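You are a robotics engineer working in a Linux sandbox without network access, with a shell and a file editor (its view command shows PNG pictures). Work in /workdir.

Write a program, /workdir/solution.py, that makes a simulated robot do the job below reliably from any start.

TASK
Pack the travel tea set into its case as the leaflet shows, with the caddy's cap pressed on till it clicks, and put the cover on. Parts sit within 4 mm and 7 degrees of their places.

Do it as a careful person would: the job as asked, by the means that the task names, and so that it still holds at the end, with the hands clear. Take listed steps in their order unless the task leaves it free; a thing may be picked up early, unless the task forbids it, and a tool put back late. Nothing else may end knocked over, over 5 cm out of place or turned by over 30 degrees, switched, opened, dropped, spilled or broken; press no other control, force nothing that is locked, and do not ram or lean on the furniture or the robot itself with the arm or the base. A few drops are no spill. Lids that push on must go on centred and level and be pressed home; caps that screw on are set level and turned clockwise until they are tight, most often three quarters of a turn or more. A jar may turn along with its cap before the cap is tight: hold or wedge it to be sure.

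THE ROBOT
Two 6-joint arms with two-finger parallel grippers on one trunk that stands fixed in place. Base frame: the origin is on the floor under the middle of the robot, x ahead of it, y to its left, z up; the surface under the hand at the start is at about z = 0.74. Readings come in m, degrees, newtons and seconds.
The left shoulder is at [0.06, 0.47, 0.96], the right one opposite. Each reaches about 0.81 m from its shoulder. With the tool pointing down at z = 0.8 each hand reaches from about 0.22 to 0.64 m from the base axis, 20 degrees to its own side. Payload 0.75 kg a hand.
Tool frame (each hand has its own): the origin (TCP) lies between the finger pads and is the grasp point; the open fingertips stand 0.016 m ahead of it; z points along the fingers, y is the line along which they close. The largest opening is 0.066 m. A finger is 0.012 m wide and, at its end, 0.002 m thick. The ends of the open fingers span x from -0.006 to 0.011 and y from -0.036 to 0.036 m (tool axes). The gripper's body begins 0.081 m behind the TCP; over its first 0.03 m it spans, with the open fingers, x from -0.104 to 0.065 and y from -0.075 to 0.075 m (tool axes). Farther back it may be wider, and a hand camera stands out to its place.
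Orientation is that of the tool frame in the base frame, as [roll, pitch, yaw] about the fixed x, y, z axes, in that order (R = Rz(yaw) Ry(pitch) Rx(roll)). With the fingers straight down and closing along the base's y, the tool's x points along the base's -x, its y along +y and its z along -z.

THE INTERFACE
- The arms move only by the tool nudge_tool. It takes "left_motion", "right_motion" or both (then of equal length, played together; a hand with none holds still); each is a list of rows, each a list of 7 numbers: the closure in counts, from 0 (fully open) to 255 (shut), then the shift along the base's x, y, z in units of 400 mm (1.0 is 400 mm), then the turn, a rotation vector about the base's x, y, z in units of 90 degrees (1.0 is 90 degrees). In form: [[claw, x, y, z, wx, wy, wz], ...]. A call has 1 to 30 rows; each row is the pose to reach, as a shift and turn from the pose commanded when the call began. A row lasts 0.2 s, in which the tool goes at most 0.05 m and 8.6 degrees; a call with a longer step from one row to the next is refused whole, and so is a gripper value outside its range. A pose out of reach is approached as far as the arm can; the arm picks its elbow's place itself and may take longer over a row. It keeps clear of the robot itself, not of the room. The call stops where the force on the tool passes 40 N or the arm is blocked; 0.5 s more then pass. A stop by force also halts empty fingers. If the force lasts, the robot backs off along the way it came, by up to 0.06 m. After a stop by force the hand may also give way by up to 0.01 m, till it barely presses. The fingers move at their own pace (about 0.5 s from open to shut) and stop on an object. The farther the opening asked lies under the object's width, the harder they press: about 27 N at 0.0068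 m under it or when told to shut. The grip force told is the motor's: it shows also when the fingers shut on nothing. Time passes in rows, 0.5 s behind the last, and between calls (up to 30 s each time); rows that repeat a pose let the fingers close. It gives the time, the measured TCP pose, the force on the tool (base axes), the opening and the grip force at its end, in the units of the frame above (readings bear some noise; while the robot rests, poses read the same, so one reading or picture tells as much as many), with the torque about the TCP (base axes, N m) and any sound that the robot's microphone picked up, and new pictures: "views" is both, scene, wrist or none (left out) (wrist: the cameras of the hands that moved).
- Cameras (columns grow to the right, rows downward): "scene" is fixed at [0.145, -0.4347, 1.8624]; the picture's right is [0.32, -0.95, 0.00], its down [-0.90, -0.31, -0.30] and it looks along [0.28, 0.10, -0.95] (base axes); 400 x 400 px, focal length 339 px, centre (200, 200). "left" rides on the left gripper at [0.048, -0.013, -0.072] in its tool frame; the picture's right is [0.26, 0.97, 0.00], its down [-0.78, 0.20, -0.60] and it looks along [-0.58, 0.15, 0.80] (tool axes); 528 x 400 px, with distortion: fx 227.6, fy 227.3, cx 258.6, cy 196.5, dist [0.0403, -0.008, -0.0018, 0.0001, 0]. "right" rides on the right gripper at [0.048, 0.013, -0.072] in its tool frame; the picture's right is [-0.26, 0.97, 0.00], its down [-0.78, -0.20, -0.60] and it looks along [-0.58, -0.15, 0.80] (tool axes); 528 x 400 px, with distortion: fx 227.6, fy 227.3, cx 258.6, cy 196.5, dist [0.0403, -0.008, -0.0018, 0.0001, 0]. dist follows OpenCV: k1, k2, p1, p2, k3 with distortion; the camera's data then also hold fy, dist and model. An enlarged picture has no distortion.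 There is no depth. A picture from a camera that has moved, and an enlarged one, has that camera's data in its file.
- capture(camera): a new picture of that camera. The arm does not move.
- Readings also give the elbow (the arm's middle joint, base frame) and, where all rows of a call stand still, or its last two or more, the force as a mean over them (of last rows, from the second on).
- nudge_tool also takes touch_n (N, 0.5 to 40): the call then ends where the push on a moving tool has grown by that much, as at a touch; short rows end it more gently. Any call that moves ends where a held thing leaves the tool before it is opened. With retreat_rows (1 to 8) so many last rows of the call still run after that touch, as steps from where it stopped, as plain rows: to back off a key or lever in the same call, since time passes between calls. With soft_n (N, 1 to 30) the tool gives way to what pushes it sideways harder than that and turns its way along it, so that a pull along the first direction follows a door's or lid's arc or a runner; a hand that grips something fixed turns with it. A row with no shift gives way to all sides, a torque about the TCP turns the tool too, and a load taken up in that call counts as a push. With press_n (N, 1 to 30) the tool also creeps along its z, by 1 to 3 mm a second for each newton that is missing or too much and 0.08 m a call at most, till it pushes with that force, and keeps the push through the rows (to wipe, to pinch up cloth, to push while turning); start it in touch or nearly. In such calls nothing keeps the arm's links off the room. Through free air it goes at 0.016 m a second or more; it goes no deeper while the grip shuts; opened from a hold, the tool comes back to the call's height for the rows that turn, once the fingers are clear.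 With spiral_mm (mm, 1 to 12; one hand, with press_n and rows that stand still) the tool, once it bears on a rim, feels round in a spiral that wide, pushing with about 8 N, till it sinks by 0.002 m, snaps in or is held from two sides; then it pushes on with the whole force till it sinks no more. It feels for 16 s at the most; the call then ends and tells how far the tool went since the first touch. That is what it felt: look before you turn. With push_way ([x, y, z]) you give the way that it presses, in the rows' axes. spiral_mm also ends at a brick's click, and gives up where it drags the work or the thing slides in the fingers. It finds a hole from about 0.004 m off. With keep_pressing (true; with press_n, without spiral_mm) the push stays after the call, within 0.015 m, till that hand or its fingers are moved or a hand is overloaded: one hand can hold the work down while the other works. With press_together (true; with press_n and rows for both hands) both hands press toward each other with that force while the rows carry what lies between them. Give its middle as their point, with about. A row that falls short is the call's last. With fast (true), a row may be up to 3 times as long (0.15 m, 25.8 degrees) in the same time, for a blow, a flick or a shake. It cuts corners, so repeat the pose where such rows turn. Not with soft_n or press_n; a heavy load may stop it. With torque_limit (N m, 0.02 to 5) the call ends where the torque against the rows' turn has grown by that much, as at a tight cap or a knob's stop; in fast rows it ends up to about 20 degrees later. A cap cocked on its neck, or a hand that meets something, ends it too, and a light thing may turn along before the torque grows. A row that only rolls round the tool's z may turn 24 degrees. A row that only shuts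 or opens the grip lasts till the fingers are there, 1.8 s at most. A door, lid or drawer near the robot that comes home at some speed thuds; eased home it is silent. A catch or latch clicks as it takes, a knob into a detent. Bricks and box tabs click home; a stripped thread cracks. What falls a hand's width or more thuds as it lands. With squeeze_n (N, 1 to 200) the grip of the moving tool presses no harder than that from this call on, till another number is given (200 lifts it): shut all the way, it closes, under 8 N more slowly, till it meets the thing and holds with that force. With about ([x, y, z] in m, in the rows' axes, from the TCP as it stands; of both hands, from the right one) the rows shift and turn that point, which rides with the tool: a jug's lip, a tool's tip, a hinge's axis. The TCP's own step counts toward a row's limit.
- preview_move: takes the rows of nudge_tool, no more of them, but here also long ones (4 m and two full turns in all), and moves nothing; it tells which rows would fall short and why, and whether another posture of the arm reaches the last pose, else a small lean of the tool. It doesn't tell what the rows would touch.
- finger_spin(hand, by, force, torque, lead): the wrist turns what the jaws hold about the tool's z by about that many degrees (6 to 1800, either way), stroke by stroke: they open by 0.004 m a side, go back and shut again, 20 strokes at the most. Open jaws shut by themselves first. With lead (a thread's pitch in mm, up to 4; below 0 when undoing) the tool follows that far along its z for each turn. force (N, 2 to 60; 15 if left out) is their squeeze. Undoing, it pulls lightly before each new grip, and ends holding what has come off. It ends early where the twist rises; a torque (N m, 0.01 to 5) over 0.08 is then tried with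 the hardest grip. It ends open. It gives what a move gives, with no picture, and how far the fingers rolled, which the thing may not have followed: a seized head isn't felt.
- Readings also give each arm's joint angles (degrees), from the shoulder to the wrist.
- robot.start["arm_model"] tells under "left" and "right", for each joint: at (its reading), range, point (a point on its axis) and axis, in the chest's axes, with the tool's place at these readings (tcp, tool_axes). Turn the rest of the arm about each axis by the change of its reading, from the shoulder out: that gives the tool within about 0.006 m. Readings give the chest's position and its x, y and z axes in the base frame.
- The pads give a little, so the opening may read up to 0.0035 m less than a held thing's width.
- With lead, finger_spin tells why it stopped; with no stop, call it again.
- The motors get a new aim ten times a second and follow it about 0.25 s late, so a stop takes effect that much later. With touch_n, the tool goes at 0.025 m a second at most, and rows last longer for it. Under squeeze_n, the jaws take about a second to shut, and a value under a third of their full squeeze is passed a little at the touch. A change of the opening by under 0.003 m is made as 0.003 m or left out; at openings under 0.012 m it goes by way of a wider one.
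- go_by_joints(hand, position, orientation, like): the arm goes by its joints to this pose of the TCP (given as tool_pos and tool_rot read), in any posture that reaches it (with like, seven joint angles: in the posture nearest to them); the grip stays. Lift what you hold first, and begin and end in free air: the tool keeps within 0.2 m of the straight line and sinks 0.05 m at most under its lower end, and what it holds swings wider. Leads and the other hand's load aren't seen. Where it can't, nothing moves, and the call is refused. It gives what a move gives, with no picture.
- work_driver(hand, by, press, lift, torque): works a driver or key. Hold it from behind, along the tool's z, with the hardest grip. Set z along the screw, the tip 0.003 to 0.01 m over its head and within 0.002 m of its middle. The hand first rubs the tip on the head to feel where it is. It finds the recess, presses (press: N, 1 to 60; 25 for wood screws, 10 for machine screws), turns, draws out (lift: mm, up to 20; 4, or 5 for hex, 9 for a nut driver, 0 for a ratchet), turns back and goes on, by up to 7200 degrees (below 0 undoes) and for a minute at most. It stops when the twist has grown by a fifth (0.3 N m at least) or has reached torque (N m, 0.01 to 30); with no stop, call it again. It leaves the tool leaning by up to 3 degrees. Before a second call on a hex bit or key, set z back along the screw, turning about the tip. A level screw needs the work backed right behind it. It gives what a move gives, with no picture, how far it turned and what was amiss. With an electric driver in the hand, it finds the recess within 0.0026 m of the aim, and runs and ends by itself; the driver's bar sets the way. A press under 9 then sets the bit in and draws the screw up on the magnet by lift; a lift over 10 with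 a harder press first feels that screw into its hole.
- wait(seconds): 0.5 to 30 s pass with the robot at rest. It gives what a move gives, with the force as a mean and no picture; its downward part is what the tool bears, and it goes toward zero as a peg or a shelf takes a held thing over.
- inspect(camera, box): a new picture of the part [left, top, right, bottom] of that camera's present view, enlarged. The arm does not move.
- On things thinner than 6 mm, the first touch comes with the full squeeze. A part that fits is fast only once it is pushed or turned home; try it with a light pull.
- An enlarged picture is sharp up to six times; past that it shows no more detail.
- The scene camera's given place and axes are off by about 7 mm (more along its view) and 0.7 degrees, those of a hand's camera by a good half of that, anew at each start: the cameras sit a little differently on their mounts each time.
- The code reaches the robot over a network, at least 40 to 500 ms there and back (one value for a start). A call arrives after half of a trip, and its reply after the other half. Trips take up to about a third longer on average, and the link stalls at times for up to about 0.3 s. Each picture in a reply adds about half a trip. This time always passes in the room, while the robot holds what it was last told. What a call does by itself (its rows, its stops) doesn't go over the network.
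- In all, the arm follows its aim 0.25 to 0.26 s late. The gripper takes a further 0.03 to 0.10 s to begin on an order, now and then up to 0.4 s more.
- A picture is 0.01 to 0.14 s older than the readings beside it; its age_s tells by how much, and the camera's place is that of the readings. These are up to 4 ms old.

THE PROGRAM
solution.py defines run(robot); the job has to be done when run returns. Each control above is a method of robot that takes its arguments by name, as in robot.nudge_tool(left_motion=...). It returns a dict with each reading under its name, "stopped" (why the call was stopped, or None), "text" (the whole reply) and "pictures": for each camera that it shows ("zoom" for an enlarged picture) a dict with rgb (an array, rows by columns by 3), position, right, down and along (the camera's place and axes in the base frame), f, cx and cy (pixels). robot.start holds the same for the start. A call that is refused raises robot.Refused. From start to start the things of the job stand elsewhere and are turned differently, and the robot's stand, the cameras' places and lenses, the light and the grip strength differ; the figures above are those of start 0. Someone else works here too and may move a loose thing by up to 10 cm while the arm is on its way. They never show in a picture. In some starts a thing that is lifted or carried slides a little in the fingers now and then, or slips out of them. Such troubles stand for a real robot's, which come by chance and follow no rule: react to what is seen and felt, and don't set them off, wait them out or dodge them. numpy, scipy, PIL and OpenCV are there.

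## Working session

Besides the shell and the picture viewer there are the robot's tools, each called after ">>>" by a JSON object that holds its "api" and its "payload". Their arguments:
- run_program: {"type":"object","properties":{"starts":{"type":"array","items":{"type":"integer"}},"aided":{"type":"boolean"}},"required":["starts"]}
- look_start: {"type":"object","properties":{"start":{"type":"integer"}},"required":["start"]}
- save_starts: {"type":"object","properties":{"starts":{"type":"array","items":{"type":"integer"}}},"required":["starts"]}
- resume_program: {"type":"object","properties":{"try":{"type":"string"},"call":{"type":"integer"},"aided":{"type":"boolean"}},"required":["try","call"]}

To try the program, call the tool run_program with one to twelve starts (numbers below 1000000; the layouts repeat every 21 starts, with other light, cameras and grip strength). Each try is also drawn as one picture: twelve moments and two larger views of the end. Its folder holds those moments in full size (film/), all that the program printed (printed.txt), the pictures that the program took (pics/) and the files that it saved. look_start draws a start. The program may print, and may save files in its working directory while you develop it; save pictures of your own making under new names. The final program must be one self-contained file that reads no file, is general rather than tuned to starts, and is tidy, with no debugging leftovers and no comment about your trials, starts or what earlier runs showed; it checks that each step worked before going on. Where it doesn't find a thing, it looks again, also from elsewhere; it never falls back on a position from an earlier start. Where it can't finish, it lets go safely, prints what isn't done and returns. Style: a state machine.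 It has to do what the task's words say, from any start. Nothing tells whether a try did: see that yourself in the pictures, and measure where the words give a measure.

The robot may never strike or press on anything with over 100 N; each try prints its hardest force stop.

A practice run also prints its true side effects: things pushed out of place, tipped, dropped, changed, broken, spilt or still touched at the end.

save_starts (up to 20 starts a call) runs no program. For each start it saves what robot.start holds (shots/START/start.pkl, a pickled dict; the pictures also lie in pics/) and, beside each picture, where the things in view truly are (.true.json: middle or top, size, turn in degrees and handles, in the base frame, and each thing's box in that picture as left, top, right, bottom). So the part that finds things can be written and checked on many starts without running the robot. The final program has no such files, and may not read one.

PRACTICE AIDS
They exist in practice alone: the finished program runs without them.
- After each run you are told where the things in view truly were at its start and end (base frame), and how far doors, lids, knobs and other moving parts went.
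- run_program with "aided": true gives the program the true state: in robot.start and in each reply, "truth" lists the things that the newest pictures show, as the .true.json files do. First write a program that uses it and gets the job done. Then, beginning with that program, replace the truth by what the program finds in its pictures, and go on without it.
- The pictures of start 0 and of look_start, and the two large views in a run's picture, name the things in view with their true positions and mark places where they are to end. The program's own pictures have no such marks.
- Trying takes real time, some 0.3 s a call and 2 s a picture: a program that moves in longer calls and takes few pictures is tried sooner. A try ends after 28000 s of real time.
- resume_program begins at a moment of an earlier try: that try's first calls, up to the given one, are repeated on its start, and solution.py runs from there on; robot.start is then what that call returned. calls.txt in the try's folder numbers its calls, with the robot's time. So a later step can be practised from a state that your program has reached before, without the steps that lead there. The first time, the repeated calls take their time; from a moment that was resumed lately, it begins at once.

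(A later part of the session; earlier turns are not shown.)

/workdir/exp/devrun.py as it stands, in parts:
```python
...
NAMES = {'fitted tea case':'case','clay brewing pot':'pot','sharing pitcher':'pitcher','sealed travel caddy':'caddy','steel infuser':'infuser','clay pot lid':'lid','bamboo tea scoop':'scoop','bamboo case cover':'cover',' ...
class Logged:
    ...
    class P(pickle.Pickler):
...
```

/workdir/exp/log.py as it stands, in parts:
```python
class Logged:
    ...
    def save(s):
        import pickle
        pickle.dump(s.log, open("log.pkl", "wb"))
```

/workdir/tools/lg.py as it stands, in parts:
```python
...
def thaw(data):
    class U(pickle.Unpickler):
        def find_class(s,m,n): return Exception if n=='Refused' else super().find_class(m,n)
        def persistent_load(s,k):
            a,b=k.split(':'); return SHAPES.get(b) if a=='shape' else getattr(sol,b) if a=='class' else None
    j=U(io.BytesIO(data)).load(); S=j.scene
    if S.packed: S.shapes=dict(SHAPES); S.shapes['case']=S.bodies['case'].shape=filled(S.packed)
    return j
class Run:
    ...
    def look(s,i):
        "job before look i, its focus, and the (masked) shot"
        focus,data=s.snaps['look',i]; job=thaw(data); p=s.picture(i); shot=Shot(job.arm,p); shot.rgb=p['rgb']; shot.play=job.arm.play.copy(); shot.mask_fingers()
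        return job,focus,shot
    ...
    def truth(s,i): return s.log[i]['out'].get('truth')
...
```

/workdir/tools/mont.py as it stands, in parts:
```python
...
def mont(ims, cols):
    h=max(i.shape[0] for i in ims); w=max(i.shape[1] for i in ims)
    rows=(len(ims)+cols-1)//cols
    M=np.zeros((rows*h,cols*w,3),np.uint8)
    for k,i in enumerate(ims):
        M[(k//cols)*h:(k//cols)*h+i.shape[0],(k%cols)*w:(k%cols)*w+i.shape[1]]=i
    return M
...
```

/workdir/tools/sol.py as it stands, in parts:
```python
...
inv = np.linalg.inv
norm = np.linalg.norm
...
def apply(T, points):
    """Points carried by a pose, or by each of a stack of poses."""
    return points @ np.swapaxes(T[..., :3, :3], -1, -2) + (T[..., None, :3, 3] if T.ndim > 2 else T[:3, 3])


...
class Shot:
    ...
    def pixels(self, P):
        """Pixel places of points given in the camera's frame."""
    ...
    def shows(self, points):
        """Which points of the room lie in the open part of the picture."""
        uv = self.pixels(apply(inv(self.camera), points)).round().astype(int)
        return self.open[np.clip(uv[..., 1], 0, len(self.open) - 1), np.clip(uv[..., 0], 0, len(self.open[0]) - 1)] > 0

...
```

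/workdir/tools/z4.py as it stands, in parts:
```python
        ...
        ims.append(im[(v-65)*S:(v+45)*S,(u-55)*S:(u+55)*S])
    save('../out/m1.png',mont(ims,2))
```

>>> {"api": "run_program", "payload": {"starts": [336,1,5,8,12,17,19,3], "aided": true}}

```text
start 336: the program ran to its end; ended at 357 s after 136 calls; force stops 0; side effects: none; picture: runs/035_start336/film.png
truly, at the start (base frame, m): fitted tea case middle [0.482, -0.362, 0.753], turned -105.0 degrees; clay brewing pot middle [0.676, 0.064, 0.763], turned 24.0 degrees; sharing pitcher middle [0.581, 0.1, 0.778], turned -126.0 degrees; sealed travel caddy middle [0.598, -0.131, 0.779], turned 46.0 degrees; tasting cup middle [0.433, -0.103, 0.765], turned 92.0 degrees; tasting cup middle [0.42, 0.062, 0.765], turned -90.0 degrees; tasting cup middle [0.313, -0.139, 0.765], turned -67.0 degrees; tasting cup middle [0.42, -0.03, 0.765], turned -90.0 degrees; steel infuser middle [0.5, -0.122, 0.766], turned -90.0 degrees; clay pot lid middle [0.5, 0.062, 0.761], turned -90.0 degrees; bamboo tea scoop middle [0.323, 0.012, 0.755], turned -25.0 degrees; bamboo case cover middle [0.473, -0.697, 0.8], turned 178.0 degrees; travel caddy cap middle [0.497, -0.012, 0.756], turned -4.0 degrees; travel tea set leaflet middle [0.767, -0.347, 0.873], turned -89.0 degrees; checked towel middle [0.394, 0.3, 0.762], its own corners [[0.302, 0.399, 0.771], [0.302, 0.193, 0.774], [0.489, 0.206, 0.746], [0.5, 0.417, 0.746]], 36% lying open; bamboo washing basket middle [0.5, 0.3, 0.777], turned -90.0 degrees
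truly, at the end (base frame, m): fitted tea case middle [0.482, -0.362, 0.753], turned -105.0 degrees; clay brewing pot middle [0.676, 0.064, 0.763], turned 24.0 degrees; sharing pitcher middle [0.581, 0.1, 0.778], turned -126.0 degrees; sealed travel caddy middle [0.504, -0.463, 0.781], turned 33.0 degrees; tasting cup middle [0.433, -0.103, 0.765], turned 92.0 degrees; tasting cup middle [0.42, 0.062, 0.765], turned -90.0 degrees; tasting cup middle [0.313, -0.139, 0.765], turned -67.0 degrees; tasting cup middle [0.42, -0.03, 0.765], turned -90.0 degrees; steel infuser middle [0.5, -0.122, 0.766], turned -90.0 degrees; clay pot lid middle [0.5, 0.062, 0.761], turned -90.0 degrees; bamboo tea scoop middle [0.323, 0.012, 0.755], turned -25.0 degrees; bamboo case cover middle [0.473, -0.697, 0.8], turned 178.0 degrees; travel caddy cap middle [0.504, -0.463, 0.81], turned -18.0 degrees
135 finish cap w=57.5 f=[ 9.6 -0.2 -4.2]
END calls=137 t=357 cpu=114 wall=536 left: ['scoop', 'green cup', 'blue cup', 'white cup', 'black cup', 'pot', 'pitcher', 'infuser', 'lid', 'cover'] {'room': 1, ('search', 'cap'): 4}

start 1: the program ran to its end; ended at 630 s after 239 calls; force stops 0; side effects: none; picture: runs/035_start1/film.png
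truly, at the start (base frame, m): fitted tea case middle [0.495, -0.157, 0.753], turned -91.0 degrees; clay brewing pot middle [0.678, 0.139, 0.763], turned 75.0 degrees; sharing pitcher middle [0.58, 0.262, 0.778], turned -90.0 degrees; sealed travel caddy middle [0.675, 0.254, 0.771], turned 175.0 degrees; tasting cup middle [0.348, 0.188, 0.765], turned 116.0 degrees; tasting cup middle [0.42, 0.262, 0.765], turned -90.0 degrees; tasting cup middle [0.343, 0.006, 0.76], turned -150.0 degrees; tasting cup middle [0.499, 0.198, 0.765], turned -89.0 degrees; steel infuser middle [0.5, 0.078, 0.766], turned -90.0 degrees; clay pot lid middle [0.5, 0.262, 0.761], turned -90.0 degrees; bamboo tea scoop middle [0.314, 0.113, 0.755], turned 13.0 degrees; bamboo case cover middle [0.44, -0.528, 0.8], turned -120.0 degrees; travel caddy cap middle [0.564, 0.177, 0.756], turned 79.0 degrees; tea ware board middle [0.46, 0.17, 0.744], turned -90.0 degrees
truly, at the end (base frame, m): fitted tea case middle [0.495, -0.157, 0.753], turned -91.0 degrees; clay brewing pot middle [0.678, 0.139, 0.763], turned 75.0 degrees; sharing pitcher middle [0.58, 0.262, 0.778], turned -90.0 degrees; sealed travel caddy middle [0.542, -0.249, 0.781], turned 114.0 degrees; tasting cup middle [0.348, 0.188, 0.765], turned 116.0 degrees; tasting cup middle [0.42, 0.262, 0.765], turned -90.0 degrees; tasting cup middle [0.343, 0.006, 0.76], turned -150.0 degrees; tasting cup middle [0.498, 0.194, 0.765], turned -90.0 degrees; steel infuser middle [0.5, 0.078, 0.766], turned -90.0 degrees; clay pot lid middle [0.5, 0.262, 0.761], turned -90.0 degrees; bamboo tea scoop middle [0.314, 0.113, 0.755], turned 13.0 degrees; bamboo case cover middle [0.44, -0.528, 0.8], turned -120.0 degrees; travel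 caddy cap middle [0.306, -0.151, 0.763], turned 179.0 degrees; checked towel middle [0.394, 0.5, 0.762], its own corners [[0.302, 0.599, 0.771], [0.302, 0.393, 0.774], [0.489, 0.406, 0.746], [0.5, 0.617, 0.746]], 36% lying open; bamboo washing basket middle [0.5, 0.5, 0.777], turned -90.0 degrees; red t-shirt middle [0.599, 0.508, 0.783], its own corners (two of the hem, then the upper outer ends) [[0.518, 0.519, 0.747], [0.607, 0.534, 0.746], [0.618, 0.407, 0.746], [0.545, 0.583, 0.747]], the middle of its top edge [0.687, 0.447, 0.747], 16% lying open
237 finish cap w=61.6 f=[ -9.9 -13.7  -1.3]
END calls=240 t=630 cpu=248 wall=982 left: ['scoop', 'green cup', 'blue cup', 'white cup', 'black cup', 'pot', 'pitcher', 'cap', 'infuser', 'lid', 'cover'] {('search', 'cap'): 6}

start 5: the program ran to its end; ended at 443 s after 199 calls; force stops 0; side effects: none; picture: runs/035_start5/film.png
truly, at the start (base frame, m): fitted tea case middle [0.465, -0.171, 0.753], turned 0.0 degrees; clay brewing pot middle [0.669, 0.265, 0.763], turned -90.0 degrees; sharing pitcher middle [0.666, 0.175, 0.77], turned -61.0 degrees; sealed travel caddy middle [0.58, 0.078, 0.779], turned -90.0 degrees; tasting cup middle [0.42, 0.078, 0.765], turned -90.0 degrees; tasting cup middle [0.42, 0.262, 0.765], turned -90.0 degrees; tasting cup middle [0.275, 0.101, 0.76], turned 110.0 degrees; tasting cup middle [0.463, 0.167, 0.765], turned 8.0 degrees; steel infuser middle [0.5, 0.078, 0.766], turned -90.0 degrees; clay pot lid middle [0.5, 0.262, 0.761], turned -90.0 degrees; bamboo tea scoop middle [0.36, 0.175, 0.755], turned 146.0 degrees; bamboo case cover middle [0.437, -0.543, 0.8], turned -52.0 degrees; travel caddy cap middle [0.569, 0.141, 0.756], turned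 -93.0 degrees; tea ware board middle [0.46, 0.17, 0.744], turned -90.0 degrees; checked towel middle [0.394, 0.5, 0.762], its own corners [[0.302, 0.599, 0.771], [0.302, 0.393, 0.774], [0.489, 0.406, 0.746], [0.5, 0.617, 0.746]], 36% lying open; bamboo washing basket middle [0.5, 0.5, 0.777], turned -90.0 degrees
truly, at the end (base frame, m): fitted tea case middle [0.465, -0.171, 0.753], turned 0.0 degrees; clay brewing pot middle [0.669, 0.265, 0.763], turned -90.0 degrees; sharing pitcher middle [0.666, 0.175, 0.77], turned -61.0 degrees; sealed travel caddy middle [0.558, -0.124, 0.781], turned -136.0 degrees; tasting cup middle [0.42, 0.078, 0.765], turned -90.0 degrees; tasting cup middle [0.42, 0.262, 0.765], turned -90.0 degrees; tasting cup middle [0.275, 0.101, 0.76], turned 110.0 degrees; steel infuser middle [0.5, 0.078, 0.766], turned -90.0 degrees; bamboo tea scoop middle [0.36, 0.175, 0.755], turned 146.0 degrees; bamboo case cover middle [0.437, -0.543, 0.8], turned -52.0 degrees; travel caddy cap middle [0.558, -0.124, 0.81], turned 173.0 degrees; checked towel middle [0.394, 0.5, 0.762], its own corners [[0.302, 0.599, 0.771], [0.302, 0.393, 0.774], [0.489, 0.406, 0.746], [0.5, 0.617, 0.746]], 36% lying open; bamboo washing basket middle [0.5, 0.5, 0.777], turned -90.0 degrees; red t-shirt middle [0.599, 0.507, 0.783], its own corners (two of the hem, then the upper outer ends) [[0.518, 0.519, 0.747], [0.607, 0.534, 0.746], [0.618, 0.407, 0.746], [0.545, 0.583, 0.747]], the middle of its top edge [0.687, 0.447, 0.747], 16% lying open
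197 finish cap w=58.4 f=[18.7 12.6 -2. ]
END calls=200 t=443 cpu=134 wall=680 left: ['scoop', 'green cup', 'blue cup', 'white cup', 'black cup', 'pot', 'pitcher', 'infuser', 'lid', 'cover'] {'cap': 3, 'room': 1, ('search', 'cap'): 4}

start 8: the program ran to its end; ended at 725 s after 235 calls; force stops 0; side effects: none; picture: runs/035_start8/film.png
truly, at the start (base frame, m): fitted tea case middle [0.504, -0.164, 0.753], turned -90.0 degrees; clay brewing pot middle [0.58, 0.17, 0.771], turned -90.0 degrees; sharing pitcher middle [0.676, 0.252, 0.77], turned 112.0 degrees; sealed travel caddy middle [0.664, 0.147, 0.771], turned -158.0 degrees; tasting cup middle [0.472, 0.076, 0.765], turned -153.0 degrees; tasting cup middle [0.42, 0.262, 0.765], turned -90.0 degrees; tasting cup middle [0.316, 0.102, 0.765], turned -65.0 degrees; tasting cup middle [0.4, 0.193, 0.765], turned -91.0 degrees; steel infuser middle [0.55, 0.078, 0.766], turned -20.0 degrees; clay pot lid middle [0.533, 0.266, 0.761], turned -39.0 degrees; bamboo tea scoop middle [0.34, 0.22, 0.755], turned -90.0 degrees; bamboo case cover middle [0.537, -0.52, 0.8], turned -160.0 degrees; travel caddy cap middle [0.464, 0.157, 0.756], turned 94.0 degrees; tea ware board middle [0.46, 0.17, 0.744], turned -90.0 degrees; checked towel middle [0.394, 0.5, 0.762], its own corners [[0.302, 0.599, 0.771], [0.302, 0.393, 0.774], [0.489, 0.406, 0.746], [0.5, 0.617, 0.746]], 36% lying open; bamboo washing basket middle [0.5, 0.5, 0.777], turned -90.0 degrees
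truly, at the end (base frame, m): fitted tea case middle [0.504, -0.164, 0.753], turned -90.0 degrees; clay brewing pot middle [0.58, 0.17, 0.771], turned -90.0 degrees; sharing pitcher middle [0.676, 0.252, 0.77], turned 112.0 degrees; sealed travel caddy middle [0.552, -0.255, 0.781], turned 151.0 degrees; tasting cup middle [0.472, 0.076, 0.765], turned -153.0 degrees; tasting cup middle [0.42, 0.262, 0.765], turned -90.0 degrees; tasting cup middle [0.316, 0.102, 0.765], turned -66.0 degrees; tasting cup middle [0.4, 0.193, 0.765], turned -92.0 degrees; steel infuser middle [0.55, 0.078, 0.766], turned -20.0 degrees; clay pot lid middle [0.533, 0.266, 0.761], turned -39.0 degrees; bamboo tea scoop middle [0.34, 0.22, 0.755], turned -90.0 degrees; bamboo case cover middle [0.537, -0.52, 0.8], turned -160.0 degrees; travel caddy cap middle [0.311, -0.075, 0.748], turned 18.0 degrees; checked towel middle [0.394, 0.5, 0.762], its own corners [[0.302, 0.599, 0.771], [0.302, 0.393, 0.774], [0.489, 0.406, 0.746], [0.5, 0.617, 0.746]], 36% lying open; bamboo washing basket middle [0.5, 0.5, 0.777], turned -90.0 degrees
233 finish cap w=65.6 f=[10.8  6.5  1.3]
END calls=236 t=725 cpu=253 wall=1047 left: ['scoop', 'green cup', 'blue cup', 'white cup', 'black cup', 'pot', 'pitcher', 'cap', 'infuser', 'lid', 'cover'] {('search', 'cap'): 6}

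start 12: the program ran to its end; ended at 793 s after 267 calls; force stops 0; side effects: none; picture: runs/035_start12/film.png
truly, at the start (base frame, m): fitted tea case middle [0.502, -0.188, 0.753], turned -80.0 degrees; clay brewing pot middle [0.677, 0.17, 0.763], turned -9.0 degrees; sharing pitcher middle [0.567, 0.306, 0.778], turned 4.0 degrees; sealed travel caddy middle [0.67, 0.294, 0.771], turned 111.0 degrees; tasting cup middle [0.388, 0.087, 0.765], turned 179.0 degrees; tasting cup middle [0.482, 0.251, 0.765], turned -7.0 degrees; tasting cup middle [0.274, 0.043, 0.76], turned 64.0 degrees; tasting cup middle [0.393, 0.17, 0.765], turned 177.0 degrees; steel infuser middle [0.501, 0.079, 0.766], turned -89.0 degrees; clay pot lid middle [0.573, 0.229, 0.761], turned 91.0 degrees; bamboo tea scoop middle [0.341, 0.177, 0.755], turned -86.0 degrees; bamboo case cover middle [0.435, -0.522, 0.8], turned -151.0 degrees; travel caddy cap middle [0.519, 0.152, 0.756], turned -126.0 degrees; tea ware board middle [0.46, 0.17, 0.744], turned -89.0 degrees
truly, at the end (base frame, m): fitted tea case middle [0.502, -0.188, 0.753], turned -80.0 degrees; clay brewing pot middle [0.677, 0.17, 0.763], turned -9.0 degrees; sharing pitcher middle [0.567, 0.306, 0.778], turned 4.0 degrees; sealed travel caddy middle [0.565, -0.27, 0.781], turned -6.0 degrees; tasting cup middle [0.388, 0.087, 0.765], turned 179.0 degrees; tasting cup middle [0.482, 0.251, 0.765], turned -7.0 degrees; tasting cup middle [0.274, 0.043, 0.76], turned 64.0 degrees; tasting cup middle [0.393, 0.17, 0.765], turned 177.0 degrees; steel infuser middle [0.501, 0.079, 0.766], turned -89.0 degrees; clay pot lid middle [0.573, 0.229, 0.761], turned 91.0 degrees; bamboo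 tea scoop middle [0.341, 0.177, 0.755], turned -86.0 degrees; bamboo case cover middle [0.435, -0.522, 0.8], turned -151.0 degrees; travel caddy cap middle [0.565, -0.27, 0.81], turned 78.0 degrees; checked towel middle [0.394, 0.5, 0.762], its own corners [[0.302, 0.599, 0.771], [0.302, 0.393, 0.774], [0.489, 0.406, 0.746], [0.5, 0.617, 0.746]], 36% lying open; bamboo washing basket middle [0.5, 0.5, 0.777], turned -90.0 degrees
265 finish cap w=58.5 f=[-1.8  1.1 -5.8]
END calls=268 t=793 cpu=382 wall=1271 left: ['scoop', 'green cup', 'blue cup', 'white cup', 'black cup', 'pot', 'pitcher', 'infuser', 'lid', 'cover'] {'caddy': 3, 'cap': 8, ('search', 'cap'): 6, 'room': 3}

start 17: the program ran to its end; ended at 705 s after 277 calls; force stops 0; side effects: none; picture: runs/035_start17/film.png
truly, at the start (base frame, m): fitted tea case middle [0.518, -0.242, 0.753], turned -97.0 degrees; clay brewing pot middle [0.551, 0.294, 0.771], turned -180.0 degrees; sharing pitcher middle [0.641, 0.295, 0.774], turned 148.0 degrees; sealed travel caddy middle [0.678, 0.164, 0.771], turned -124.0 degrees; tasting cup middle [0.327, 0.131, 0.765], turned 159.0 degrees; tasting cup middle [0.393, 0.247, 0.765], turned -98.0 degrees; tasting cup middle [0.349, 0.009, 0.757], turned 10.0 degrees; tasting cup middle [0.569, 0.163, 0.765], turned 46.0 degrees; steel infuser middle [0.5, 0.078, 0.766], turned -90.0 degrees; clay pot lid middle [0.476, 0.251, 0.761], turned -171.0 degrees; bamboo tea scoop middle [0.317, 0.236, 0.755], turned -78.0 degrees; bamboo case cover middle [0.491, -0.534, 0.8], turned -7.0 degrees; travel caddy cap middle [0.447, 0.158, 0.756], turned 171.0 degrees; tea ware board middle [0.46, 0.17, 0.744], turned -90.0 degrees; checked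 towel middle [0.394, 0.5, 0.762], its own corners [[0.302, 0.599, 0.771], [0.302, 0.393, 0.774], [0.489, 0.406, 0.746], [0.5, 0.617, 0.746]], 36% lying open
truly, at the end (base frame, m): fitted tea case middle [0.518, -0.242, 0.753], turned -97.0 degrees; clay brewing pot middle [0.551, 0.294, 0.771], turned 180.0 degrees; sharing pitcher middle [0.641, 0.295, 0.774], turned 148.0 degrees; sealed travel caddy middle [0.554, -0.34, 0.781], turned 180.0 degrees; tasting cup middle [0.327, 0.131, 0.765], turned 159.0 degrees; tasting cup middle [0.393, 0.247, 0.765], turned -98.0 degrees; tasting cup middle [0.349, 0.009, 0.757], turned 10.0 degrees; tasting cup middle [0.569, 0.163, 0.765], turned 45.0 degrees; steel infuser middle [0.5, 0.078, 0.766], turned -90.0 degrees; clay pot lid middle [0.476, 0.251, 0.761], turned -171.0 degrees; bamboo tea scoop middle [0.317, 0.236, 0.755], turned -78.0 degrees; bamboo case cover middle [0.491, -0.534, 0.8], turned -7.0 degrees; travel caddy cap middle [0.554, -0.34, 0.81], turned 80.0 degrees; checked towel middle [0.394, 0.5, 0.762], its own corners [[0.302, 0.599, 0.771], [0.302, 0.393, 0.774], [0.489, 0.406, 0.746], [0.5, 0.617, 0.746]], 36% lying open; bamboo washing basket middle [0.5, 0.5, 0.777], turned -90.0 degrees; red t-shirt middle [0.599, 0.507, 0.783], its own corners (two of the hem, then the upper outer ends) [[0.518, 0.519, 0.747], [0.607, 0.534, 0.746], [0.618, 0.407, 0.746], [0.545, 0.583, 0.747]], the middle of its top edge [0.687, 0.447, 0.747], 16% lying open
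275 finish cap w=58.3 f=[-1.7 -1.3 -6.3]
END calls=278 t=705 cpu=243 wall=1071 left: ['scoop', 'green cup', 'blue cup', 'white cup', 'black cup', 'pot', 'pitcher', 'infuser', 'lid', 'cover'] {'cap': 9, ('search', 'cap'): 4, 'room': 1, 'blocked': 1}

start 19: the program ran to its end; ended at 443 s after 200 calls; force stops 0; side effects: none; picture: runs/035_start19/film.png
truly, at the start (base frame, m): fitted tea case middle [0.473, -0.21, 0.753], turned -85.0 degrees; clay brewing pot middle [0.67, 0.235, 0.763], turned 29.0 degrees; sharing pitcher middle [0.583, 0.3, 0.778], turned 4.0 degrees; sealed travel caddy middle [0.675, 0.13, 0.771], turned 142.0 degrees; tasting cup middle [0.386, 0.091, 0.765], turned -125.0 degrees; tasting cup middle [0.42, 0.262, 0.765], turned -90.0 degrees; tasting cup middle [0.328, 0.01, 0.757], turned 70.0 degrees; tasting cup middle [0.427, 0.181, 0.765], turned 57.0 degrees; steel infuser middle [0.5, 0.078, 0.766], turned -90.0 degrees; clay pot lid middle [0.5, 0.262, 0.761], turned -90.0 degrees; bamboo tea scoop middle [0.289, 0.191, 0.752], turned -103.0 degrees; bamboo case cover middle [0.527, -0.551, 0.8], turned 16.0 degrees; travel caddy cap middle [0.506, 0.152, 0.756], turned 131.0 degrees; tea ware board middle [0.46, 0.17, 0.744], turned -90.0 degrees
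truly, at the end (base frame, m): fitted tea case middle [0.473, -0.21, 0.753], turned -85.0 degrees; clay brewing pot middle [0.67, 0.235, 0.763], turned 29.0 degrees; sharing pitcher middle [0.583, 0.3, 0.778], turned 4.0 degrees; sealed travel caddy middle [0.529, -0.296, 0.781], turned 116.0 degrees; tasting cup middle [0.386, 0.091, 0.765], turned -125.0 degrees; tasting cup middle [0.42, 0.262, 0.765], turned -90.0 degrees; tasting cup middle [0.328, 0.01, 0.757], turned 70.0 degrees; tasting cup middle [0.427, 0.181, 0.765], turned 57.0 degrees; steel infuser middle [0.501, 0.076, 0.766], turned -91.0 degrees; clay pot lid middle [0.5, 0.262, 0.761], turned -90.0 degrees; bamboo tea scoop middle [0.289, 0.191, 0.752], turned -103.0 degrees; bamboo case cover middle [0.618, -0.566, 0.8], turned 16.0 degrees; travel caddy cap middle [0.529, -0.296, 0.81], turned 116.0 degrees; checked towel middle [0.394, 0.5, 0.762], its own corners [[0.302, 0.599, 0.771], [0.302, 0.393, 0.774], [0.489, 0.406, 0.746], [0.5, 0.617, 0.746]], 36% lying open; bamboo washing basket middle [0.5, 0.5, 0.777], turned -90.0 degrees
198 finish cap w=58.3 f=[-0.1 -0.2 -6.8]
END calls=201 t=443 cpu=131 wall=655 left: ['scoop', 'green cup', 'blue cup', 'white cup', 'black cup', 'pot', 'pitcher', 'infuser', 'lid', 'cover'] {'cap': 3, 'room': 1, ('search', 'cap'): 4}

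start 3: the program ran to its end; ended at 663 s after 220 calls; force stops 0; side effects: none; picture: runs/035_start3/film.png
truly, at the start (base frame, m): fitted tea case middle [0.567, -0.213, 0.753], turned -89.0 degrees; clay brewing pot middle [0.64, 0.062, 0.771], turned -141.0 degrees; sharing pitcher middle [0.63, 0.212, 0.778], turned -90.0 degrees; sealed travel caddy middle [0.724, 0.216, 0.771], turned -85.0 degrees; tasting cup middle [0.47, 0.028, 0.765], turned -90.0 degrees; tasting cup middle [0.47, 0.212, 0.765], turned -90.0 degrees; tasting cup middle [0.388, -0.034, 0.761], turned -163.0 degrees; tasting cup middle [0.48, 0.11, 0.765], turned -72.0 degrees; steel infuser middle [0.55, 0.028, 0.766], turned -90.0 degrees; clay pot lid middle [0.55, 0.212, 0.761], turned -90.0 degrees; bamboo tea scoop middle [0.412, 0.133, 0.755], turned -91.0 degrees; bamboo case cover middle [0.492, -0.561, 0.8], turned 129.0 degrees; travel caddy cap middle [0.55, 0.12, 0.756], turned -90.0 degrees; tea ware board middle [0.51, 0.12, 0.744], turned -90.0 degrees; checked towel middle [0.444, 0.45, 0.762], its own corners [[0.352, 0.549, 0.771], [0.352, 0.343, 0.774], [0.539, 0.356, 0.746], [0.55, 0.567, 0.746]], 36% lying open
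truly, at the end (base frame, m): fitted tea case middle [0.566, -0.213, 0.753], turned -89.0 degrees; clay brewing pot middle [0.64, 0.062, 0.771], turned -141.0 degrees; sharing pitcher middle [0.63, 0.212, 0.778], turned -90.0 degrees; sealed travel caddy middle [0.615, -0.305, 0.781], turned -145.0 degrees; tasting cup middle [0.47, 0.028, 0.765], turned -90.0 degrees; tasting cup middle [0.47, 0.212, 0.765], turned -90.0 degrees; tasting cup middle [0.388, -0.034, 0.761], turned -163.0 degrees; tasting cup middle [0.48, 0.11, 0.765], turned -72.0 degrees; steel infuser middle [0.311, 0.029, 0.758], turned -109.0 degrees; clay pot lid middle [0.55, 0.212, 0.761], turned -90.0 degrees; bamboo tea scoop middle [0.412, 0.133, 0.755], turned -91.0 degrees; bamboo case cover middle [0.492, -0.561, 0.8], turned 129.0 degrees; travel caddy cap middle [0.309, -0.135, 0.763], turned 45.0 degrees; checked towel middle [0.444, 0.45, 0.762], its own corners [[0.352, 0.549, 0.771], [0.352, 0.343, 0.774], [0.539, 0.356, 0.746], [0.55, 0.567, 0.746]], 36% lying open
217 finish cap w=65.9 f=[ 4.5 -8.7 -3.8]
END calls=221 t=663 cpu=452 wall=1269 left: ['scoop', 'green cup', 'blue cup', 'white cup', 'black cup', 'pot', 'pitcher', 'cap', 'infuser', 'lid', 'cover'] {'caddy': 3, 'cap': 3, ('search', 'cap'): 6, 'room': 5}
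```

```bash
cd /workdir; cp sol_032.py solution.py; for s in 336 1 8 3; do echo "#### $s"; awk '/FLIP begins/{p=1} p' runs/035_start$s/trace.txt | grep -v "miss \[" | grep -v "^   look [0-9]*: [0-9]* seen.*LOST {'cap'} *$" | cut -c1-150 | head -48; done
```

```text
#### 336
   FLIP begins over
== cap right cost 27.1 tilt 38/52 [0.364, -0.084, 0.771] t=169 cpu=65 wall=293
   WAY True lean 173 phase 1
   look 77: 6 seen | cap 0.79 [ 6.4 -3.4 -3.2] tilt 173/0 
   WAY True lean 179 phase 1
   look 79: 5 seen | cap 0.97 [ 6.8 -4.  -5.1] tilt 174/0 
83 withdraw cap w=61.6 f=[-10.  -10.3   7. ]
   WAY True lean 179 phase 1
   look 85: 8 seen | cap 0.95 [ 7.6 -3.5 -6. ] tilt 174/0 
85 make_room cap w=61.6 f=[ 8.4 10.8 -4.9]
85 search cap w=61.6 f=[ 8.4 10.8 -4.9]
   FLIPPED 96 [([0.497, -0.012, 0.756], 0)]
96 search cap w=65.7 f=[-15.1  -8.2  -0.2]
103 preview cap w=65.7 f=[-12.6  -7.1   0.1]
   look 106: 1 seen | case 0.89 [ 0.8 -3.5 -0.5] tilt 0/0 yaw -0.5 
   look 107: 2 seen | caddy 0.88 [-0.1 -4.6  0.2] tilt 0/0 
== cap right cost 1.1 tilt 18/18 seat t=302 cpu=111 wall=487
   WAY False lean 1 phase 2
   look 111: 6 seen | cap 0.98 [ 4.9 -3.1 -0.3] tilt 0/0 
   WAY False lean 1 phase 2
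   look 113: 4 seen | cap 0.90 [ 4.6 -2.9 -0.1] tilt 0/0 
116 carry cap w=44.5 f=[-13.2 -17.3   3.3]
   look 118: 4 seen  | held 0.87 [ 4.5 -4.  -0.1] tilt 1/0 grip [-1.5  0.2 -0.9 -0.1 -0.2 -0.2]
120 line_up cap w=44.5 f=[2.2 0.1 3.4]
   look 121: 2 seen | case 0.92 [ 0.6 -3.4 -0.4] tilt 0/0 yaw -0.6 | held 0.87 [ 0.7 -4.1 -1.1] tilt 0/0 grip [-1.5  0.2 -0.9 -0.2 -0.1 -0.2]
   look 123: 2 seen | case 0.91 [ 0.7 -3.4 -0.4] tilt 0/0 yaw -0.6 | held 0.89 [-0.1 -3.9 -0.5] tilt 0/0 grip [-1.5  0.2 -1.  -0.3 -0.2 -0.2]
   look 125: 2 seen | case 0.89 [ 0.6 -3.6 -0.4] tilt 0/0 yaw -0.6 | held 0.85 [-0.2 -4.3 -0.4] tilt 0/0 grip [-1.4  0.2 -1.1 -0.2 -0.  -0.2]
125 insert cap w=44.5 f=[0.9 0.6 4.1]
   look 129: 2 seen  | held 0.87 [ 1.  -3.9 -0.5] tilt 0/0 grip [-1.3  0.2 -1.3 -0.4 -0.5 -0.2]
   TEXT 130 heard: snap
131 release cap w=44.5 f=[-0.4 -0.6  0.4]
   WAY False lean 0 phase 2
   look 135: 3 seen | cap 0.81 [ 1.  -4.  -0.3] tilt 0/0 
135 accept cap w=57.5 f=[ 9.6 -0.2 -4.2]
135 finish cap w=57.5 f=[ 9.6 -0.2 -4.2]
END calls=137 t=357 cpu=114 wall=536 left: ['scoop', 'green cup', 'blue cup', 'white cup', 'black cup', 'pot', 'pitcher', 'infuser', 'lid', 'cover'] {
#### 1
   FLIP begins lying
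== cap left cost 32.7 tilt 38/52 [0.31, -0.142, 0.763] t=196 cpu=84 wall=377
   WAY True lean 179 phase 1
   look 104: 4 seen | cap 0.99 [ 3.   3.5 -0.4] tilt 180/0 
   WAY True lean 179 phase 1
   look 106: 4 seen | cap 1.00 [ 3.5  3.4 -1.2] tilt 180/0 
111 carry cap w=44.4 f=[-7.   4.8  5. ]
   look 113: 5 seen  | held 0.90 [ 0.2  3.8 -3.9] tilt 178/0 grip [ 2.6 -0.2  1.1 -0.3  1.8  0.2]
116 line_up cap w=44.4 f=[ 0.9 -1.1  2.9]
   look 117: 2 seen  | held 0.91 [2.1 1.1 1.4] tilt 90/88 grip [ 1.1  0.1  2.8 -0.2  2.1  0.2]
   look 119: 2 seen  | held 0.96 [1.3 2.3 0.3] tilt 90/88 grip [1.1 0.1 2.7 0.2 1.9 0.2]
119 set_down cap w=44.4 f=[-6.6 11.3  3.9]
121 release cap w=44.4 f=[-4.5  7.1  5.4]
   WAY True lean 92 phase 1
   look 125: 2 seen | cap 0.74 [ 1.7  2.  -2.5] tilt 92/90 
   FLIPPED 126 [([0.306, -0.151, 0.763], 90)]
126 search cap w=58.2 f=[  5.9 -11.1  -6.7]
137 search cap w=65.5 f=[-6.1 -5.8 -0.1]
177 search cap w=65.5 f=[10.2  7.9  1. ]
184 search cap w=65.5 f=[-6.7 -6.5 -1.2]
223 search cap w=65.5 f=[10.5  6.8  0.5]
230 preview cap w=65.5 f=[-4.1 -3.3 -0.4]
   look 232: 1 seen | case 0.88 [ 0.2  3.  -0.5] tilt 0/0 yaw 0.4 
   look 233: 2 seen | caddy 0.89 [ 0.9  2.8 -0.1] tilt 0/0 
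== cap right cost 4.4 tilt 9/46 seat t=614 cpu=246 wall=964
   look 237: 5 seen | cap UNSEEN [138.6 148.9  30.4] tilt 44/90 
237 finish cap w=61.6 f=[ -9.9 -13.7  -1.3]
END calls=240 t=630 cpu=248 wall=982 left: ['scoop', 'green cup', 'blue cup', 'white cup', 'black cup', 'pot', 'pitcher', 'cap', 'infuser', 'lid', 'co
#### 8
   FLIP begins over
== cap left cost 31.6 tilt 38/53 [0.31, -0.097, 0.763] t=236 cpu=68 wall=370
   WAY True lean 173 phase 1
   look 104: 7 seen | cap 0.78 [-0.4  0.8  0.2] tilt 173/0 
   WAY True lean 179 phase 1
   look 106: 4 seen | cap 0.99 [-2.4  2.2 -2.5] tilt 175/0 
109 carry cap w=44.4 f=[-4.1  2.2  5.6]
   look 111: 6 seen  | held 0.86 [-0.9  2.1 -0.3] tilt 174/0 grip [ 0.1  0.2  1.1  0.1  1.2 -0.1]
113 line_up cap w=44.4 f=[  7.8 -11.2  -5.5]
   look 114: 2 seen  | held 0.85 [-0.5  0.3  0.1] tilt 91/85 grip [ 0.2  0.1  0.9 -0.3  0.6 -0.1]
   look 116: 1 seen  | held 0.88 [0.1 0.2 0.8] tilt 90/85 grip [ 0.2  0.2  0.9  0.   0.5 -0.1]
116 set_down cap w=44.4 f=[-5.8  9.   5.7]
118 release cap w=44.4 f=[-5.9  7.9  8.2]
   look 122: 0 seen | cap UNSEEN [ -1.3 -31.4  16.7] tilt 89/180 
122 search cap w=58.5 f=[ 6.8 -9.3 -6.3]
== cap right cost 16.8 tilt 15/20 [0.304, -0.066, 0.763] t=349 cpu=114 wall=555
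   look 137: 1 seen | cap UNSEEN [  81.4 -188.9   12.9] tilt 124/180 
137 search cap w=61.6 f=[-1.7 -0.7  3. ]
147 search cap w=65.6 f=[-8.4 -1.7 -1.5]
187 search cap w=65.6 f=[10.3  7.3  1.1]
194 search cap w=65.6 f=[-5.1 -0.7  0.7]
233 finish cap w=65.6 f=[10.8  6.5  1.3]
END calls=236 t=725 cpu=253 wall=1047 left: ['scoop', 'green cup', 'blue cup', 'white cup', 'black cup', 'pot', 'pitcher', 'cap', 'infuser', 'lid', 'c
#### 3
   FLIP begins over
== cap left cost 42.0 tilt 38/53 [0.31, 0.083, 0.763] t=224 cpu=85 wall=411
   WAY True lean 179 phase 1
   look 113: 6 seen | cap 0.98 [ 1.3  2.6 -0.5] tilt 180/0 
   WAY True lean 179 phase 1
   look 115: 4 seen | cap 1.00 [ 1.7  2.3 -1.3] tilt 180/0 
118 carry cap w=44.5 f=[-5.8  4.7  3.3]
The cap has slid in the fingers.
   look 120: 8 seen  | held 0.96 [-1.8  2.1 -4. ] tilt 179/0 grip [ 4.4 -0.1  1.3  1.2 -1.1  0.4]
124 line_up cap w=44.5 f=[-6.   4.8  3.5]
   look 125: 5 seen  | held 0.93 [-0.7  0.5  0.9] tilt 90/91 grip [ 3.   0.1  2.5  1.2 -0.9  0.3]
   look 127: 1 seen  | held 0.96 [-1.1 -0.6  0.4] tilt 90/91 grip [ 2.9  0.1  2.5  1.1 -0.9  0.3]
127 set_down cap w=44.5 f=[-4.7  4.6  5.1]
129 release cap w=44.5 f=[-4.1  4.6  8. ]
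   WAY True lean 98 phase 1
   look 133: 3 seen | cap 0.75 [-0.6 -2.1 -3.9] tilt 98/90 
== cap right cost 14.5 tilt 8/0 [0.304, -0.129, 0.763] t=313 cpu=107 wall=537
   WAY False lean 91 phase 1
   look 141: 4 seen | cap 0.71 [-0.3  0.5  0.4] tilt 91/90 
   WAY False lean 92 phase 1
   look 143: 3 seen | cap 0.73 [0.3 0.4 0.5] tilt 91/90 
148 carry cap w=44.1 f=[ -7.7 -16.2   3.2]
   look 150: 5 seen  | held 0.73 [2.1 0.5 0.5] tilt 91/90 grip [ 1.8  0.  -1.1 -0.2  0.8  0.3]
151 line_up cap w=44.1 f=[ 6.3  9.5 -3.1]
   look 152: 3 seen  | held 0.71 [ 2.8  0.2 -0.2] tilt 90/92 grip [ 1.6 -0.1 -1.  -0.2  0.8  0.3]
   look 154: 1 seen  | held 0.69 [2.  0.4 0.4] tilt 90/92 grip [ 1.7  0.1 -1.2 -0.2  1.   0.2]
154 set_down cap w=44.1 f=[1.  1.8 4.3]
156 release cap w=44.1 f=[ 0.1 -1.9  9.1]
   WAY False lean 91 phase 1
   look 160: 2 seen | cap 0.69 [ 1.8 -0.3  0.4] tilt 91/90 
== cap right cost 10.6 tilt 45/46 [0.31, 0.165, 0.74] t=386 cpu=131 wall=621
   look 166: 1 seen LOST {'cap'} | cap UNSEEN [ 1.7 -0.4  0.4] tilt 91/90 
166 search cap w=62.0 f=[ 0.2 -1.   2.4]
174 make_room cap w=65.9 f=[-7.1 -6.6 -0.8]
174 search cap w=65.9 f=[-7.1 -6.6 -0.8]
== cap right cost 16.8 tilt 22/49 [0.31, 0.21, 0.74] t=482 cpu=248 wall=884
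   look 185: 1 seen LOST {'cap'} | cap UNSEEN [158.9 -80.1   5.3] tilt 71/90 
185 make_room cap w=62.0 f=[-8.9 -5.4  0.9]
185 make_room cap w=62.0 f=[-8.9 -5.4  0.9]
   FLIPPED 186 [([0.309, -0.135, 0.763], 90)]
186 search cap w=62.0 f=[-8.9 -5.4  0.9]
193 make_room cap w=65.9 f=[-7.5 -2.5 -0.7]
== infuser left cost 4.4 tilt 18/18 [0.31, 0.03, 0.74] t=562 cpu=435 wall=1176
   look 200: 4 seen | infuser 0.91 [0.7 2.6 0.3] tilt 0/0 
   look 202: 3 seen | infuser 0.93 [0.9 2.8 0.4] tilt 0/0 
205 carry infuser w=52.6 f=[-15.9  14.4   1. ]
   look 207: 3 seen  | held 0.91 [-0.1  1.4  0.2] tilt 0/1 grip [ 0.4 -0.  -0.6  0.  -0.1 -0. ]
208 line_up infuser w=52.6 f=[  6.9 -10.   -3.4]
```

```bash
cd /workdir; for s in 12 17 5 19; do echo "#### $s"; awk '/FLIP begins/{p=1} p' runs/035_start$s/trace.txt | grep -E "==|FLIP|WAY|search|make_room|withdraw|retry|BLOCK|\| cap|slipped" | cut -c1-130 | head -70; done
```

```text
#### 12
   FLIP begins over
== cap left cost 30.9 tilt 38/52 [0.31, -0.127, 0.763] t=245 cpu=92 wall=411
   WAY True lean 174 phase 1
   look 110: 7 seen | cap 0.81 [ 4.5  0.2 -0.1] tilt 180/0 
   WAY True lean 176 phase 1
   look 112: 3 seen | cap 0.92 [ 6.2 -1.9 -0.7] tilt 180/0 
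   WAY True lean 90 phase 1
   look 128: 2 seen | cap 0.77 [ 5.3  0.7 -0.6] tilt 90/90 
== cap right cost 15.5 tilt 40/52 [0.34, -0.195, 0.74] t=329 cpu=116 wall=515
   WAY False lean 91 phase 1
   look 136: 1 seen | cap 0.67 [ 6.2  0.3 -0.5] tilt 91/90 
   WAY False lean 92 phase 1
   look 138: 1 seen | cap 0.72 [ 6.6  0.2 -0.4] tilt 91/90 
   look 154: 2 seen LOST {'cap'} | cap UNSEEN [ 4.1  0.8 -0.1] tilt 0/180 
   FLIPPED 155 [([0.336, -0.196, 0.748], 180)]
155 search cap w=58.5 f=[ 0.7 -2.6 -4.8]
== cap right cost 0.3 tilt 0/0 seat t=462 cpu=146 wall=654
   WAY True lean 11 phase 2
   look 171: 3 seen | cap 0.88 [ 8.5  0.5 -1.9] tilt 169/180 
171 make_room cap w=61.9 f=[1.5 0.2 4.4]
171 search cap w=61.9 f=[1.5 0.2 4.4]
179 make_room cap w=66.1 f=[-7.  -4.8 -1. ]
179 make_room cap w=66.1 f=[-7.  -4.8 -1. ]
179 search cap w=66.1 f=[-7.  -4.8 -1. ]
== cap right cost 0.3 tilt 0/0 seat t=587 cpu=342 wall=1059
   WAY True lean 1 phase 2
   look 194: 3 seen | cap 0.90 [ 6.1 -0.2  0.1] tilt 180/180 
== cap left cost 28.9 tilt 52/38 [0.31, -0.037, 0.763] t=595 cpu=367 wall=1089
   WAY False lean 180 phase 2
   look 203: 3 seen | cap 0.69 [5.3 0.9 0.2] tilt 180/180 
   WAY False lean 177 phase 2
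   look 205: 3 seen | cap 0.75 [3.9 2.3 0.1] tilt 180/180 
   WAY False lean 89 phase 2
   look 221: 2 seen | cap 0.82 [6.8 1.2 1. ] tilt 89/90 
== cap right cost 8.5 tilt 38/52 seat t=711 cpu=377 wall=1193
   WAY False lean 90 phase 2
   look 235: 2 seen | cap 0.80 [6.1 0.7 0.3] tilt 89/90 
   WAY False lean 90 phase 2
   look 237: 1 seen | cap 0.86 [6.9 0.6 0.5] tilt 90/90 
   WAY False lean 0 phase 2
   look 265: 2 seen | cap 0.75 [ 5.7  0.  -0.3] tilt 0/0 
END calls=268 t=793 cpu=382 wall=1271 left: ['scoop', 'green cup', 'blue cup', 'white cup', 'black cup', 'pot', 'pitcher', 'infuse
#### 17
   FLIP begins over
== cap left cost 27.1 tilt 52/38 [0.31, -0.082, 0.763] t=208 cpu=76 wall=377
   WAY False lean 179 phase 1
   look 103: 6 seen | cap 0.89 [-5.3 -0.2 -0.1] tilt 180/0 
   WAY False lean 179 phase 1
   look 105: 3 seen | cap 0.83 [-5.2 -0.4 -0.2] tilt 180/0 
   WAY False lean 91 phase 1
   look 122: 2 seen | cap 0.82 [-3.1  1.2  0.7] tilt 91/90 
== cap right cost 14.9 tilt 40/52 [0.385, -0.105, 0.74] t=290 cpu=97 wall=495
   WAY False lean 92 phase 1
   look 130: 1 seen | cap 0.70 [-3.   0.9  0.2] tilt 91/90 
   WAY False lean 92 phase 1
   look 132: 1 seen | cap 0.69 [-3.1  0.7 -0.2] tilt 92/90 
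   WAY False lean 1 phase 1
   look 149: 2 seen | cap 0.89 [-1.2 -0.9 -0. ] tilt 0/180 
   FLIPPED 150 [([0.386, -0.106, 0.748], 180)]
150 search cap w=58.0 f=[ 1.9  3.4 -5.9]
== cap right cost 0.3 tilt 0/0 seat t=389 cpu=105 wall=578
   WAY True lean 7 phase 2
   look 166: 5 seen | cap 0.87 [-2.1  1.  -1.2] tilt 173/180 
166 make_room cap w=62.0 f=[ 5.4  6.4 -0.9]
166 search cap w=62.0 f=[ 5.4  6.4 -0.9]
== cap right cost 3.7 tilt 33/33 seat t=457 cpu=170 wall=739
   look 182: 1 seen LOST {'cap'} | cap UNSEEN [  12.5 -160.6   43.7] tilt 65/180 
== cap right cost 0.4 tilt 7/9 seat t=471 cpu=173 wall=751
   look 190: 2 seen | cap UNSEEN [ 72.8 -32.9  29.7] tilt 16/180 
== cap right cost 0.3 tilt 0/0 seat t=485 cpu=176 wall=762
   WAY True lean 8 phase 2
   look 198: 5 seen | cap 0.87 [-2.5  1.  -0.8] tilt 172/180 
== cap right cost 42.4 tilt 30/54 [0.31, -0.068, 0.763] t=492 cpu=204 wall=830
   WAY False lean 179 phase 2
   look 202: 3 seen | cap 0.98 [-2.1  1.2  0.3] tilt 180/180 
   WAY False lean 180 phase 2
   look 204: 2 seen | cap 0.93 [-2.4  1.   0.4] tilt 180/180 
   BLOCKED 204 ('out of reach',) ['approach', 'settle', 'straight', 'straight', 'follow']
== cap left cost 28.6 tilt 52/38 [0.31, -0.052, 0.763] t=533 cpu=231 wall=897
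   WAY False lean 180 phase 2
   look 212: 5 seen | cap 0.76 [-3.6  1.3  0.4] tilt 180/180 
   WAY False lean 179 phase 2
   look 214: 3 seen | cap 0.76 [-3.3  1.   0.1] tilt 180/180 
   WAY False lean 89 phase 2
   look 232: 2 seen | cap 0.82 [-3.   1.9 -0.8] tilt 90/90 
== cap right cost 8.9 tilt 38/52 seat t=642 cpu=241 wall=998
   WAY False lean 90 phase 2
   look 245: 2 seen | cap 0.81 [-3.1  1.1 -0.5] tilt 90/90 
   WAY False lean 90 phase 2
   look 247: 2 seen | cap 0.87 [-3.1  0.9 -0.1] tilt 90/90 
   WAY False lean 0 phase 2
   look 275: 3 seen | cap 0.83 [-0.5  2.1  0.3] tilt 0/0 
END calls=278 t=705 cpu=243 wall=1071 left: ['scoop', 'green cup', 'blue cup', 'white cup', 'black cup', 'pot', 'pitcher', 'infuse
#### 5
   FLIP begins over
== cap left cost 41.0 tilt 38/52 [0.392, 0.0, 0.763] t=210 cpu=76 wall=382
   WAY True lean 173 phase 1
   look 106: 8 seen | cap 0.79 [ 1.   2.6 -3.7] tilt 173/0 
   WAY True lean 179 phase 1
   look 108: 3 seen | cap 1.00 [-0.7  2.7 -5.6] tilt 174/0 
113 withdraw cap w=61.9 f=[0.6 1.6 5.6]
   WAY True lean 179 phase 1
   look 115: 7 seen | cap 1.00 [-0.8  2.4 -6.4] tilt 174/0 
115 make_room cap w=61.9 f=[13.2 -5.7 -4.8]
115 search cap w=61.9 f=[13.2 -5.7 -4.8]
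   FLIPPED 125 [([0.569, 0.141, 0.756], 0)]
125 search cap w=65.8 f=[-2.9  4.1  0.5]
== cap left cost 3.9 tilt 9/9 [0.31, 0.0, 0.74] t=331 cpu=128 wall=571
   WAY False lean 1 phase 2
   look 136: 5 seen | cap 0.99 [-0.1  4.  -0.3] tilt 0/0 
   WAY False lean 0 phase 2
   look 138: 3 seen | cap 0.92 [-0.1  3.9 -0.1] tilt 0/0 
   WAY False lean 0 phase 2
   look 154: 5 seen | cap 0.83 [-0.4  2.6 -0.1] tilt 0/0 
== cap right cost 0.5 tilt 9/9 seat t=389 cpu=131 wall=620
   WAY False lean 1 phase 2
   look 166: 6 seen | cap 0.97 [-0.4  2.4  0. ] tilt 0/0 
   WAY False lean 0 phase 2
   look 168: 5 seen | cap 0.83 [-0.4  2.8  0.1] tilt 0/0 
   WAY False lean 1 phase 2
   look 197: 2 seen | cap 0.78 [ 0.8  4.  -2.3] tilt 1/0 
END calls=200 t=443 cpu=134 wall=680 left: ['scoop', 'green cup', 'blue cup', 'white cup', 'black cup', 'pot', 'pitcher', 'infuser
#### 19
   FLIP begins lying
== cap left cost 43.0 tilt 38/52 [0.316, -0.099, 0.763] t=216 cpu=68 wall=356
   WAY True lean 173 phase 1
   look 110: 5 seen | cap 0.80 [ 5.  -3.7 -3.5] tilt 173/0 
   WAY True lean 179 phase 1
   look 112: 3 seen | cap 1.00 [ 4.7 -5.1 -5.3] tilt 174/0 
117 withdraw cap w=62.1 f=[-1.8  1.1  8. ]
   WAY True lean 179 phase 1
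   look 119: 6 seen | cap 1.00 [ 4.8 -4.6 -6. ] tilt 175/0 
119 make_room cap w=62.4 f=[ 7.6 -7.6 -5.5]
119 search cap w=62.4 f=[ 7.6 -7.6 -5.5]
   FLIPPED 128 [([0.506, 0.152, 0.756], 0)]
128 search cap w=65.9 f=[-9.3 10.1 -1.1]
== cap left cost 3.6 tilt 9/9 [0.415, -0.015, 0.74] t=337 cpu=124 wall=560
   WAY False lean 1 phase 2
   look 139: 4 seen | cap 0.99 [ 6.8 -3.  -0.3] tilt 0/0 
   WAY False lean 1 phase 2
   look 141: 3 seen | cap 0.91 [ 7.2 -3.2 -0.5] tilt 0/0 
   WAY False lean 0 phase 2
   look 156: 3 seen | cap 0.82 [ 7.5 -2.4 -0.1] tilt 0/0 
== cap right cost 0.3 tilt 0/0 seat t=390 cpu=127 wall=603
   WAY False lean 0 phase 2
   look 168: 5 seen | cap 0.95 [ 8.1 -2.8 -0.1] tilt 0/0 
   WAY False lean 0 phase 2
   look 170: 5 seen | cap 0.82 [ 8.7 -2.9 -0.2] tilt 0/0 
   WAY False lean 0 phase 2
   look 198: 2 seen | cap 0.70 [ 6.8 -3.9 -1.3] tilt 0/0 
END calls=201 t=443 cpu=131 wall=655 left: ['scoop', 'green cup', 'blue cup', 'white cup', 'black cup', 'pot', 'pitcher', 'infuser
```

```bash
cd /workdir/tools; cat > z7.py <<'EOF'
from lg import *
# all looks of run 035 in which the cap is truly lying or upturned and not held
rows=[]
for d in sorted(glob.glob('../runs/035*')):
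    d=os.path.basename(d); R=Run(d)
    for k in R.snaps:
        if k[0]!='look' or k[1] not in R.files: continue
        t=[t for t in R.truth(k[1]) or [] if NAMES.get(t['name'])=='cap']
        if not t or t[0]['tilt']<45: continue
        j=thaw(R.snaps[k][1])
        if j.grip is not None and j.name=='cap': continue
        rows.append((d,k[1],t[0]))
print(len(rows),rows[0][2]); pickle.dump(rows,open('../out/caprows.pkl','wb'))
ims=[]; runs={}
for d,i,t in rows:
    R=runs.setdefault(d,None) or Run(d); runs[d]=R; j,f,sh=R.look(i); c=np.array(t['centre']); P=apply(inv(sh.camera),c); u,v=sh.pixels(P)
    if not sh.shows(c[None])[0] or norm(P)>.33: continue
    h=int(228*.042/P[2]); im=cv2.getRectSubPix(sh.rgb,(2*h,2*h),(float(u),float(v))); im=np.uint8(255*(cv2.resize(im,(160,160),interpolation=cv2.INTER_CUBIC)/255.)**.7)
    cv2.putText(im,'%s %d %d'%(d[9:],i,t['tilt']),(2,12),0,.45,(255,255,0),1); ims.append(im)
print(len(ims)); save('../out/m1.png',mont(ims[::max(1,len(ims)//60)][:70],10))
EOF
python z7.py
```

```text
170 {'name': 'travel caddy cap', 'centre': [0.306, -0.151, 0.763], 'size': [0.046, 0.046, 0.016], 'yaw': 179.0, 'tilt': 90, 'foot_top_z': [0.737, 0.789]}
68
```

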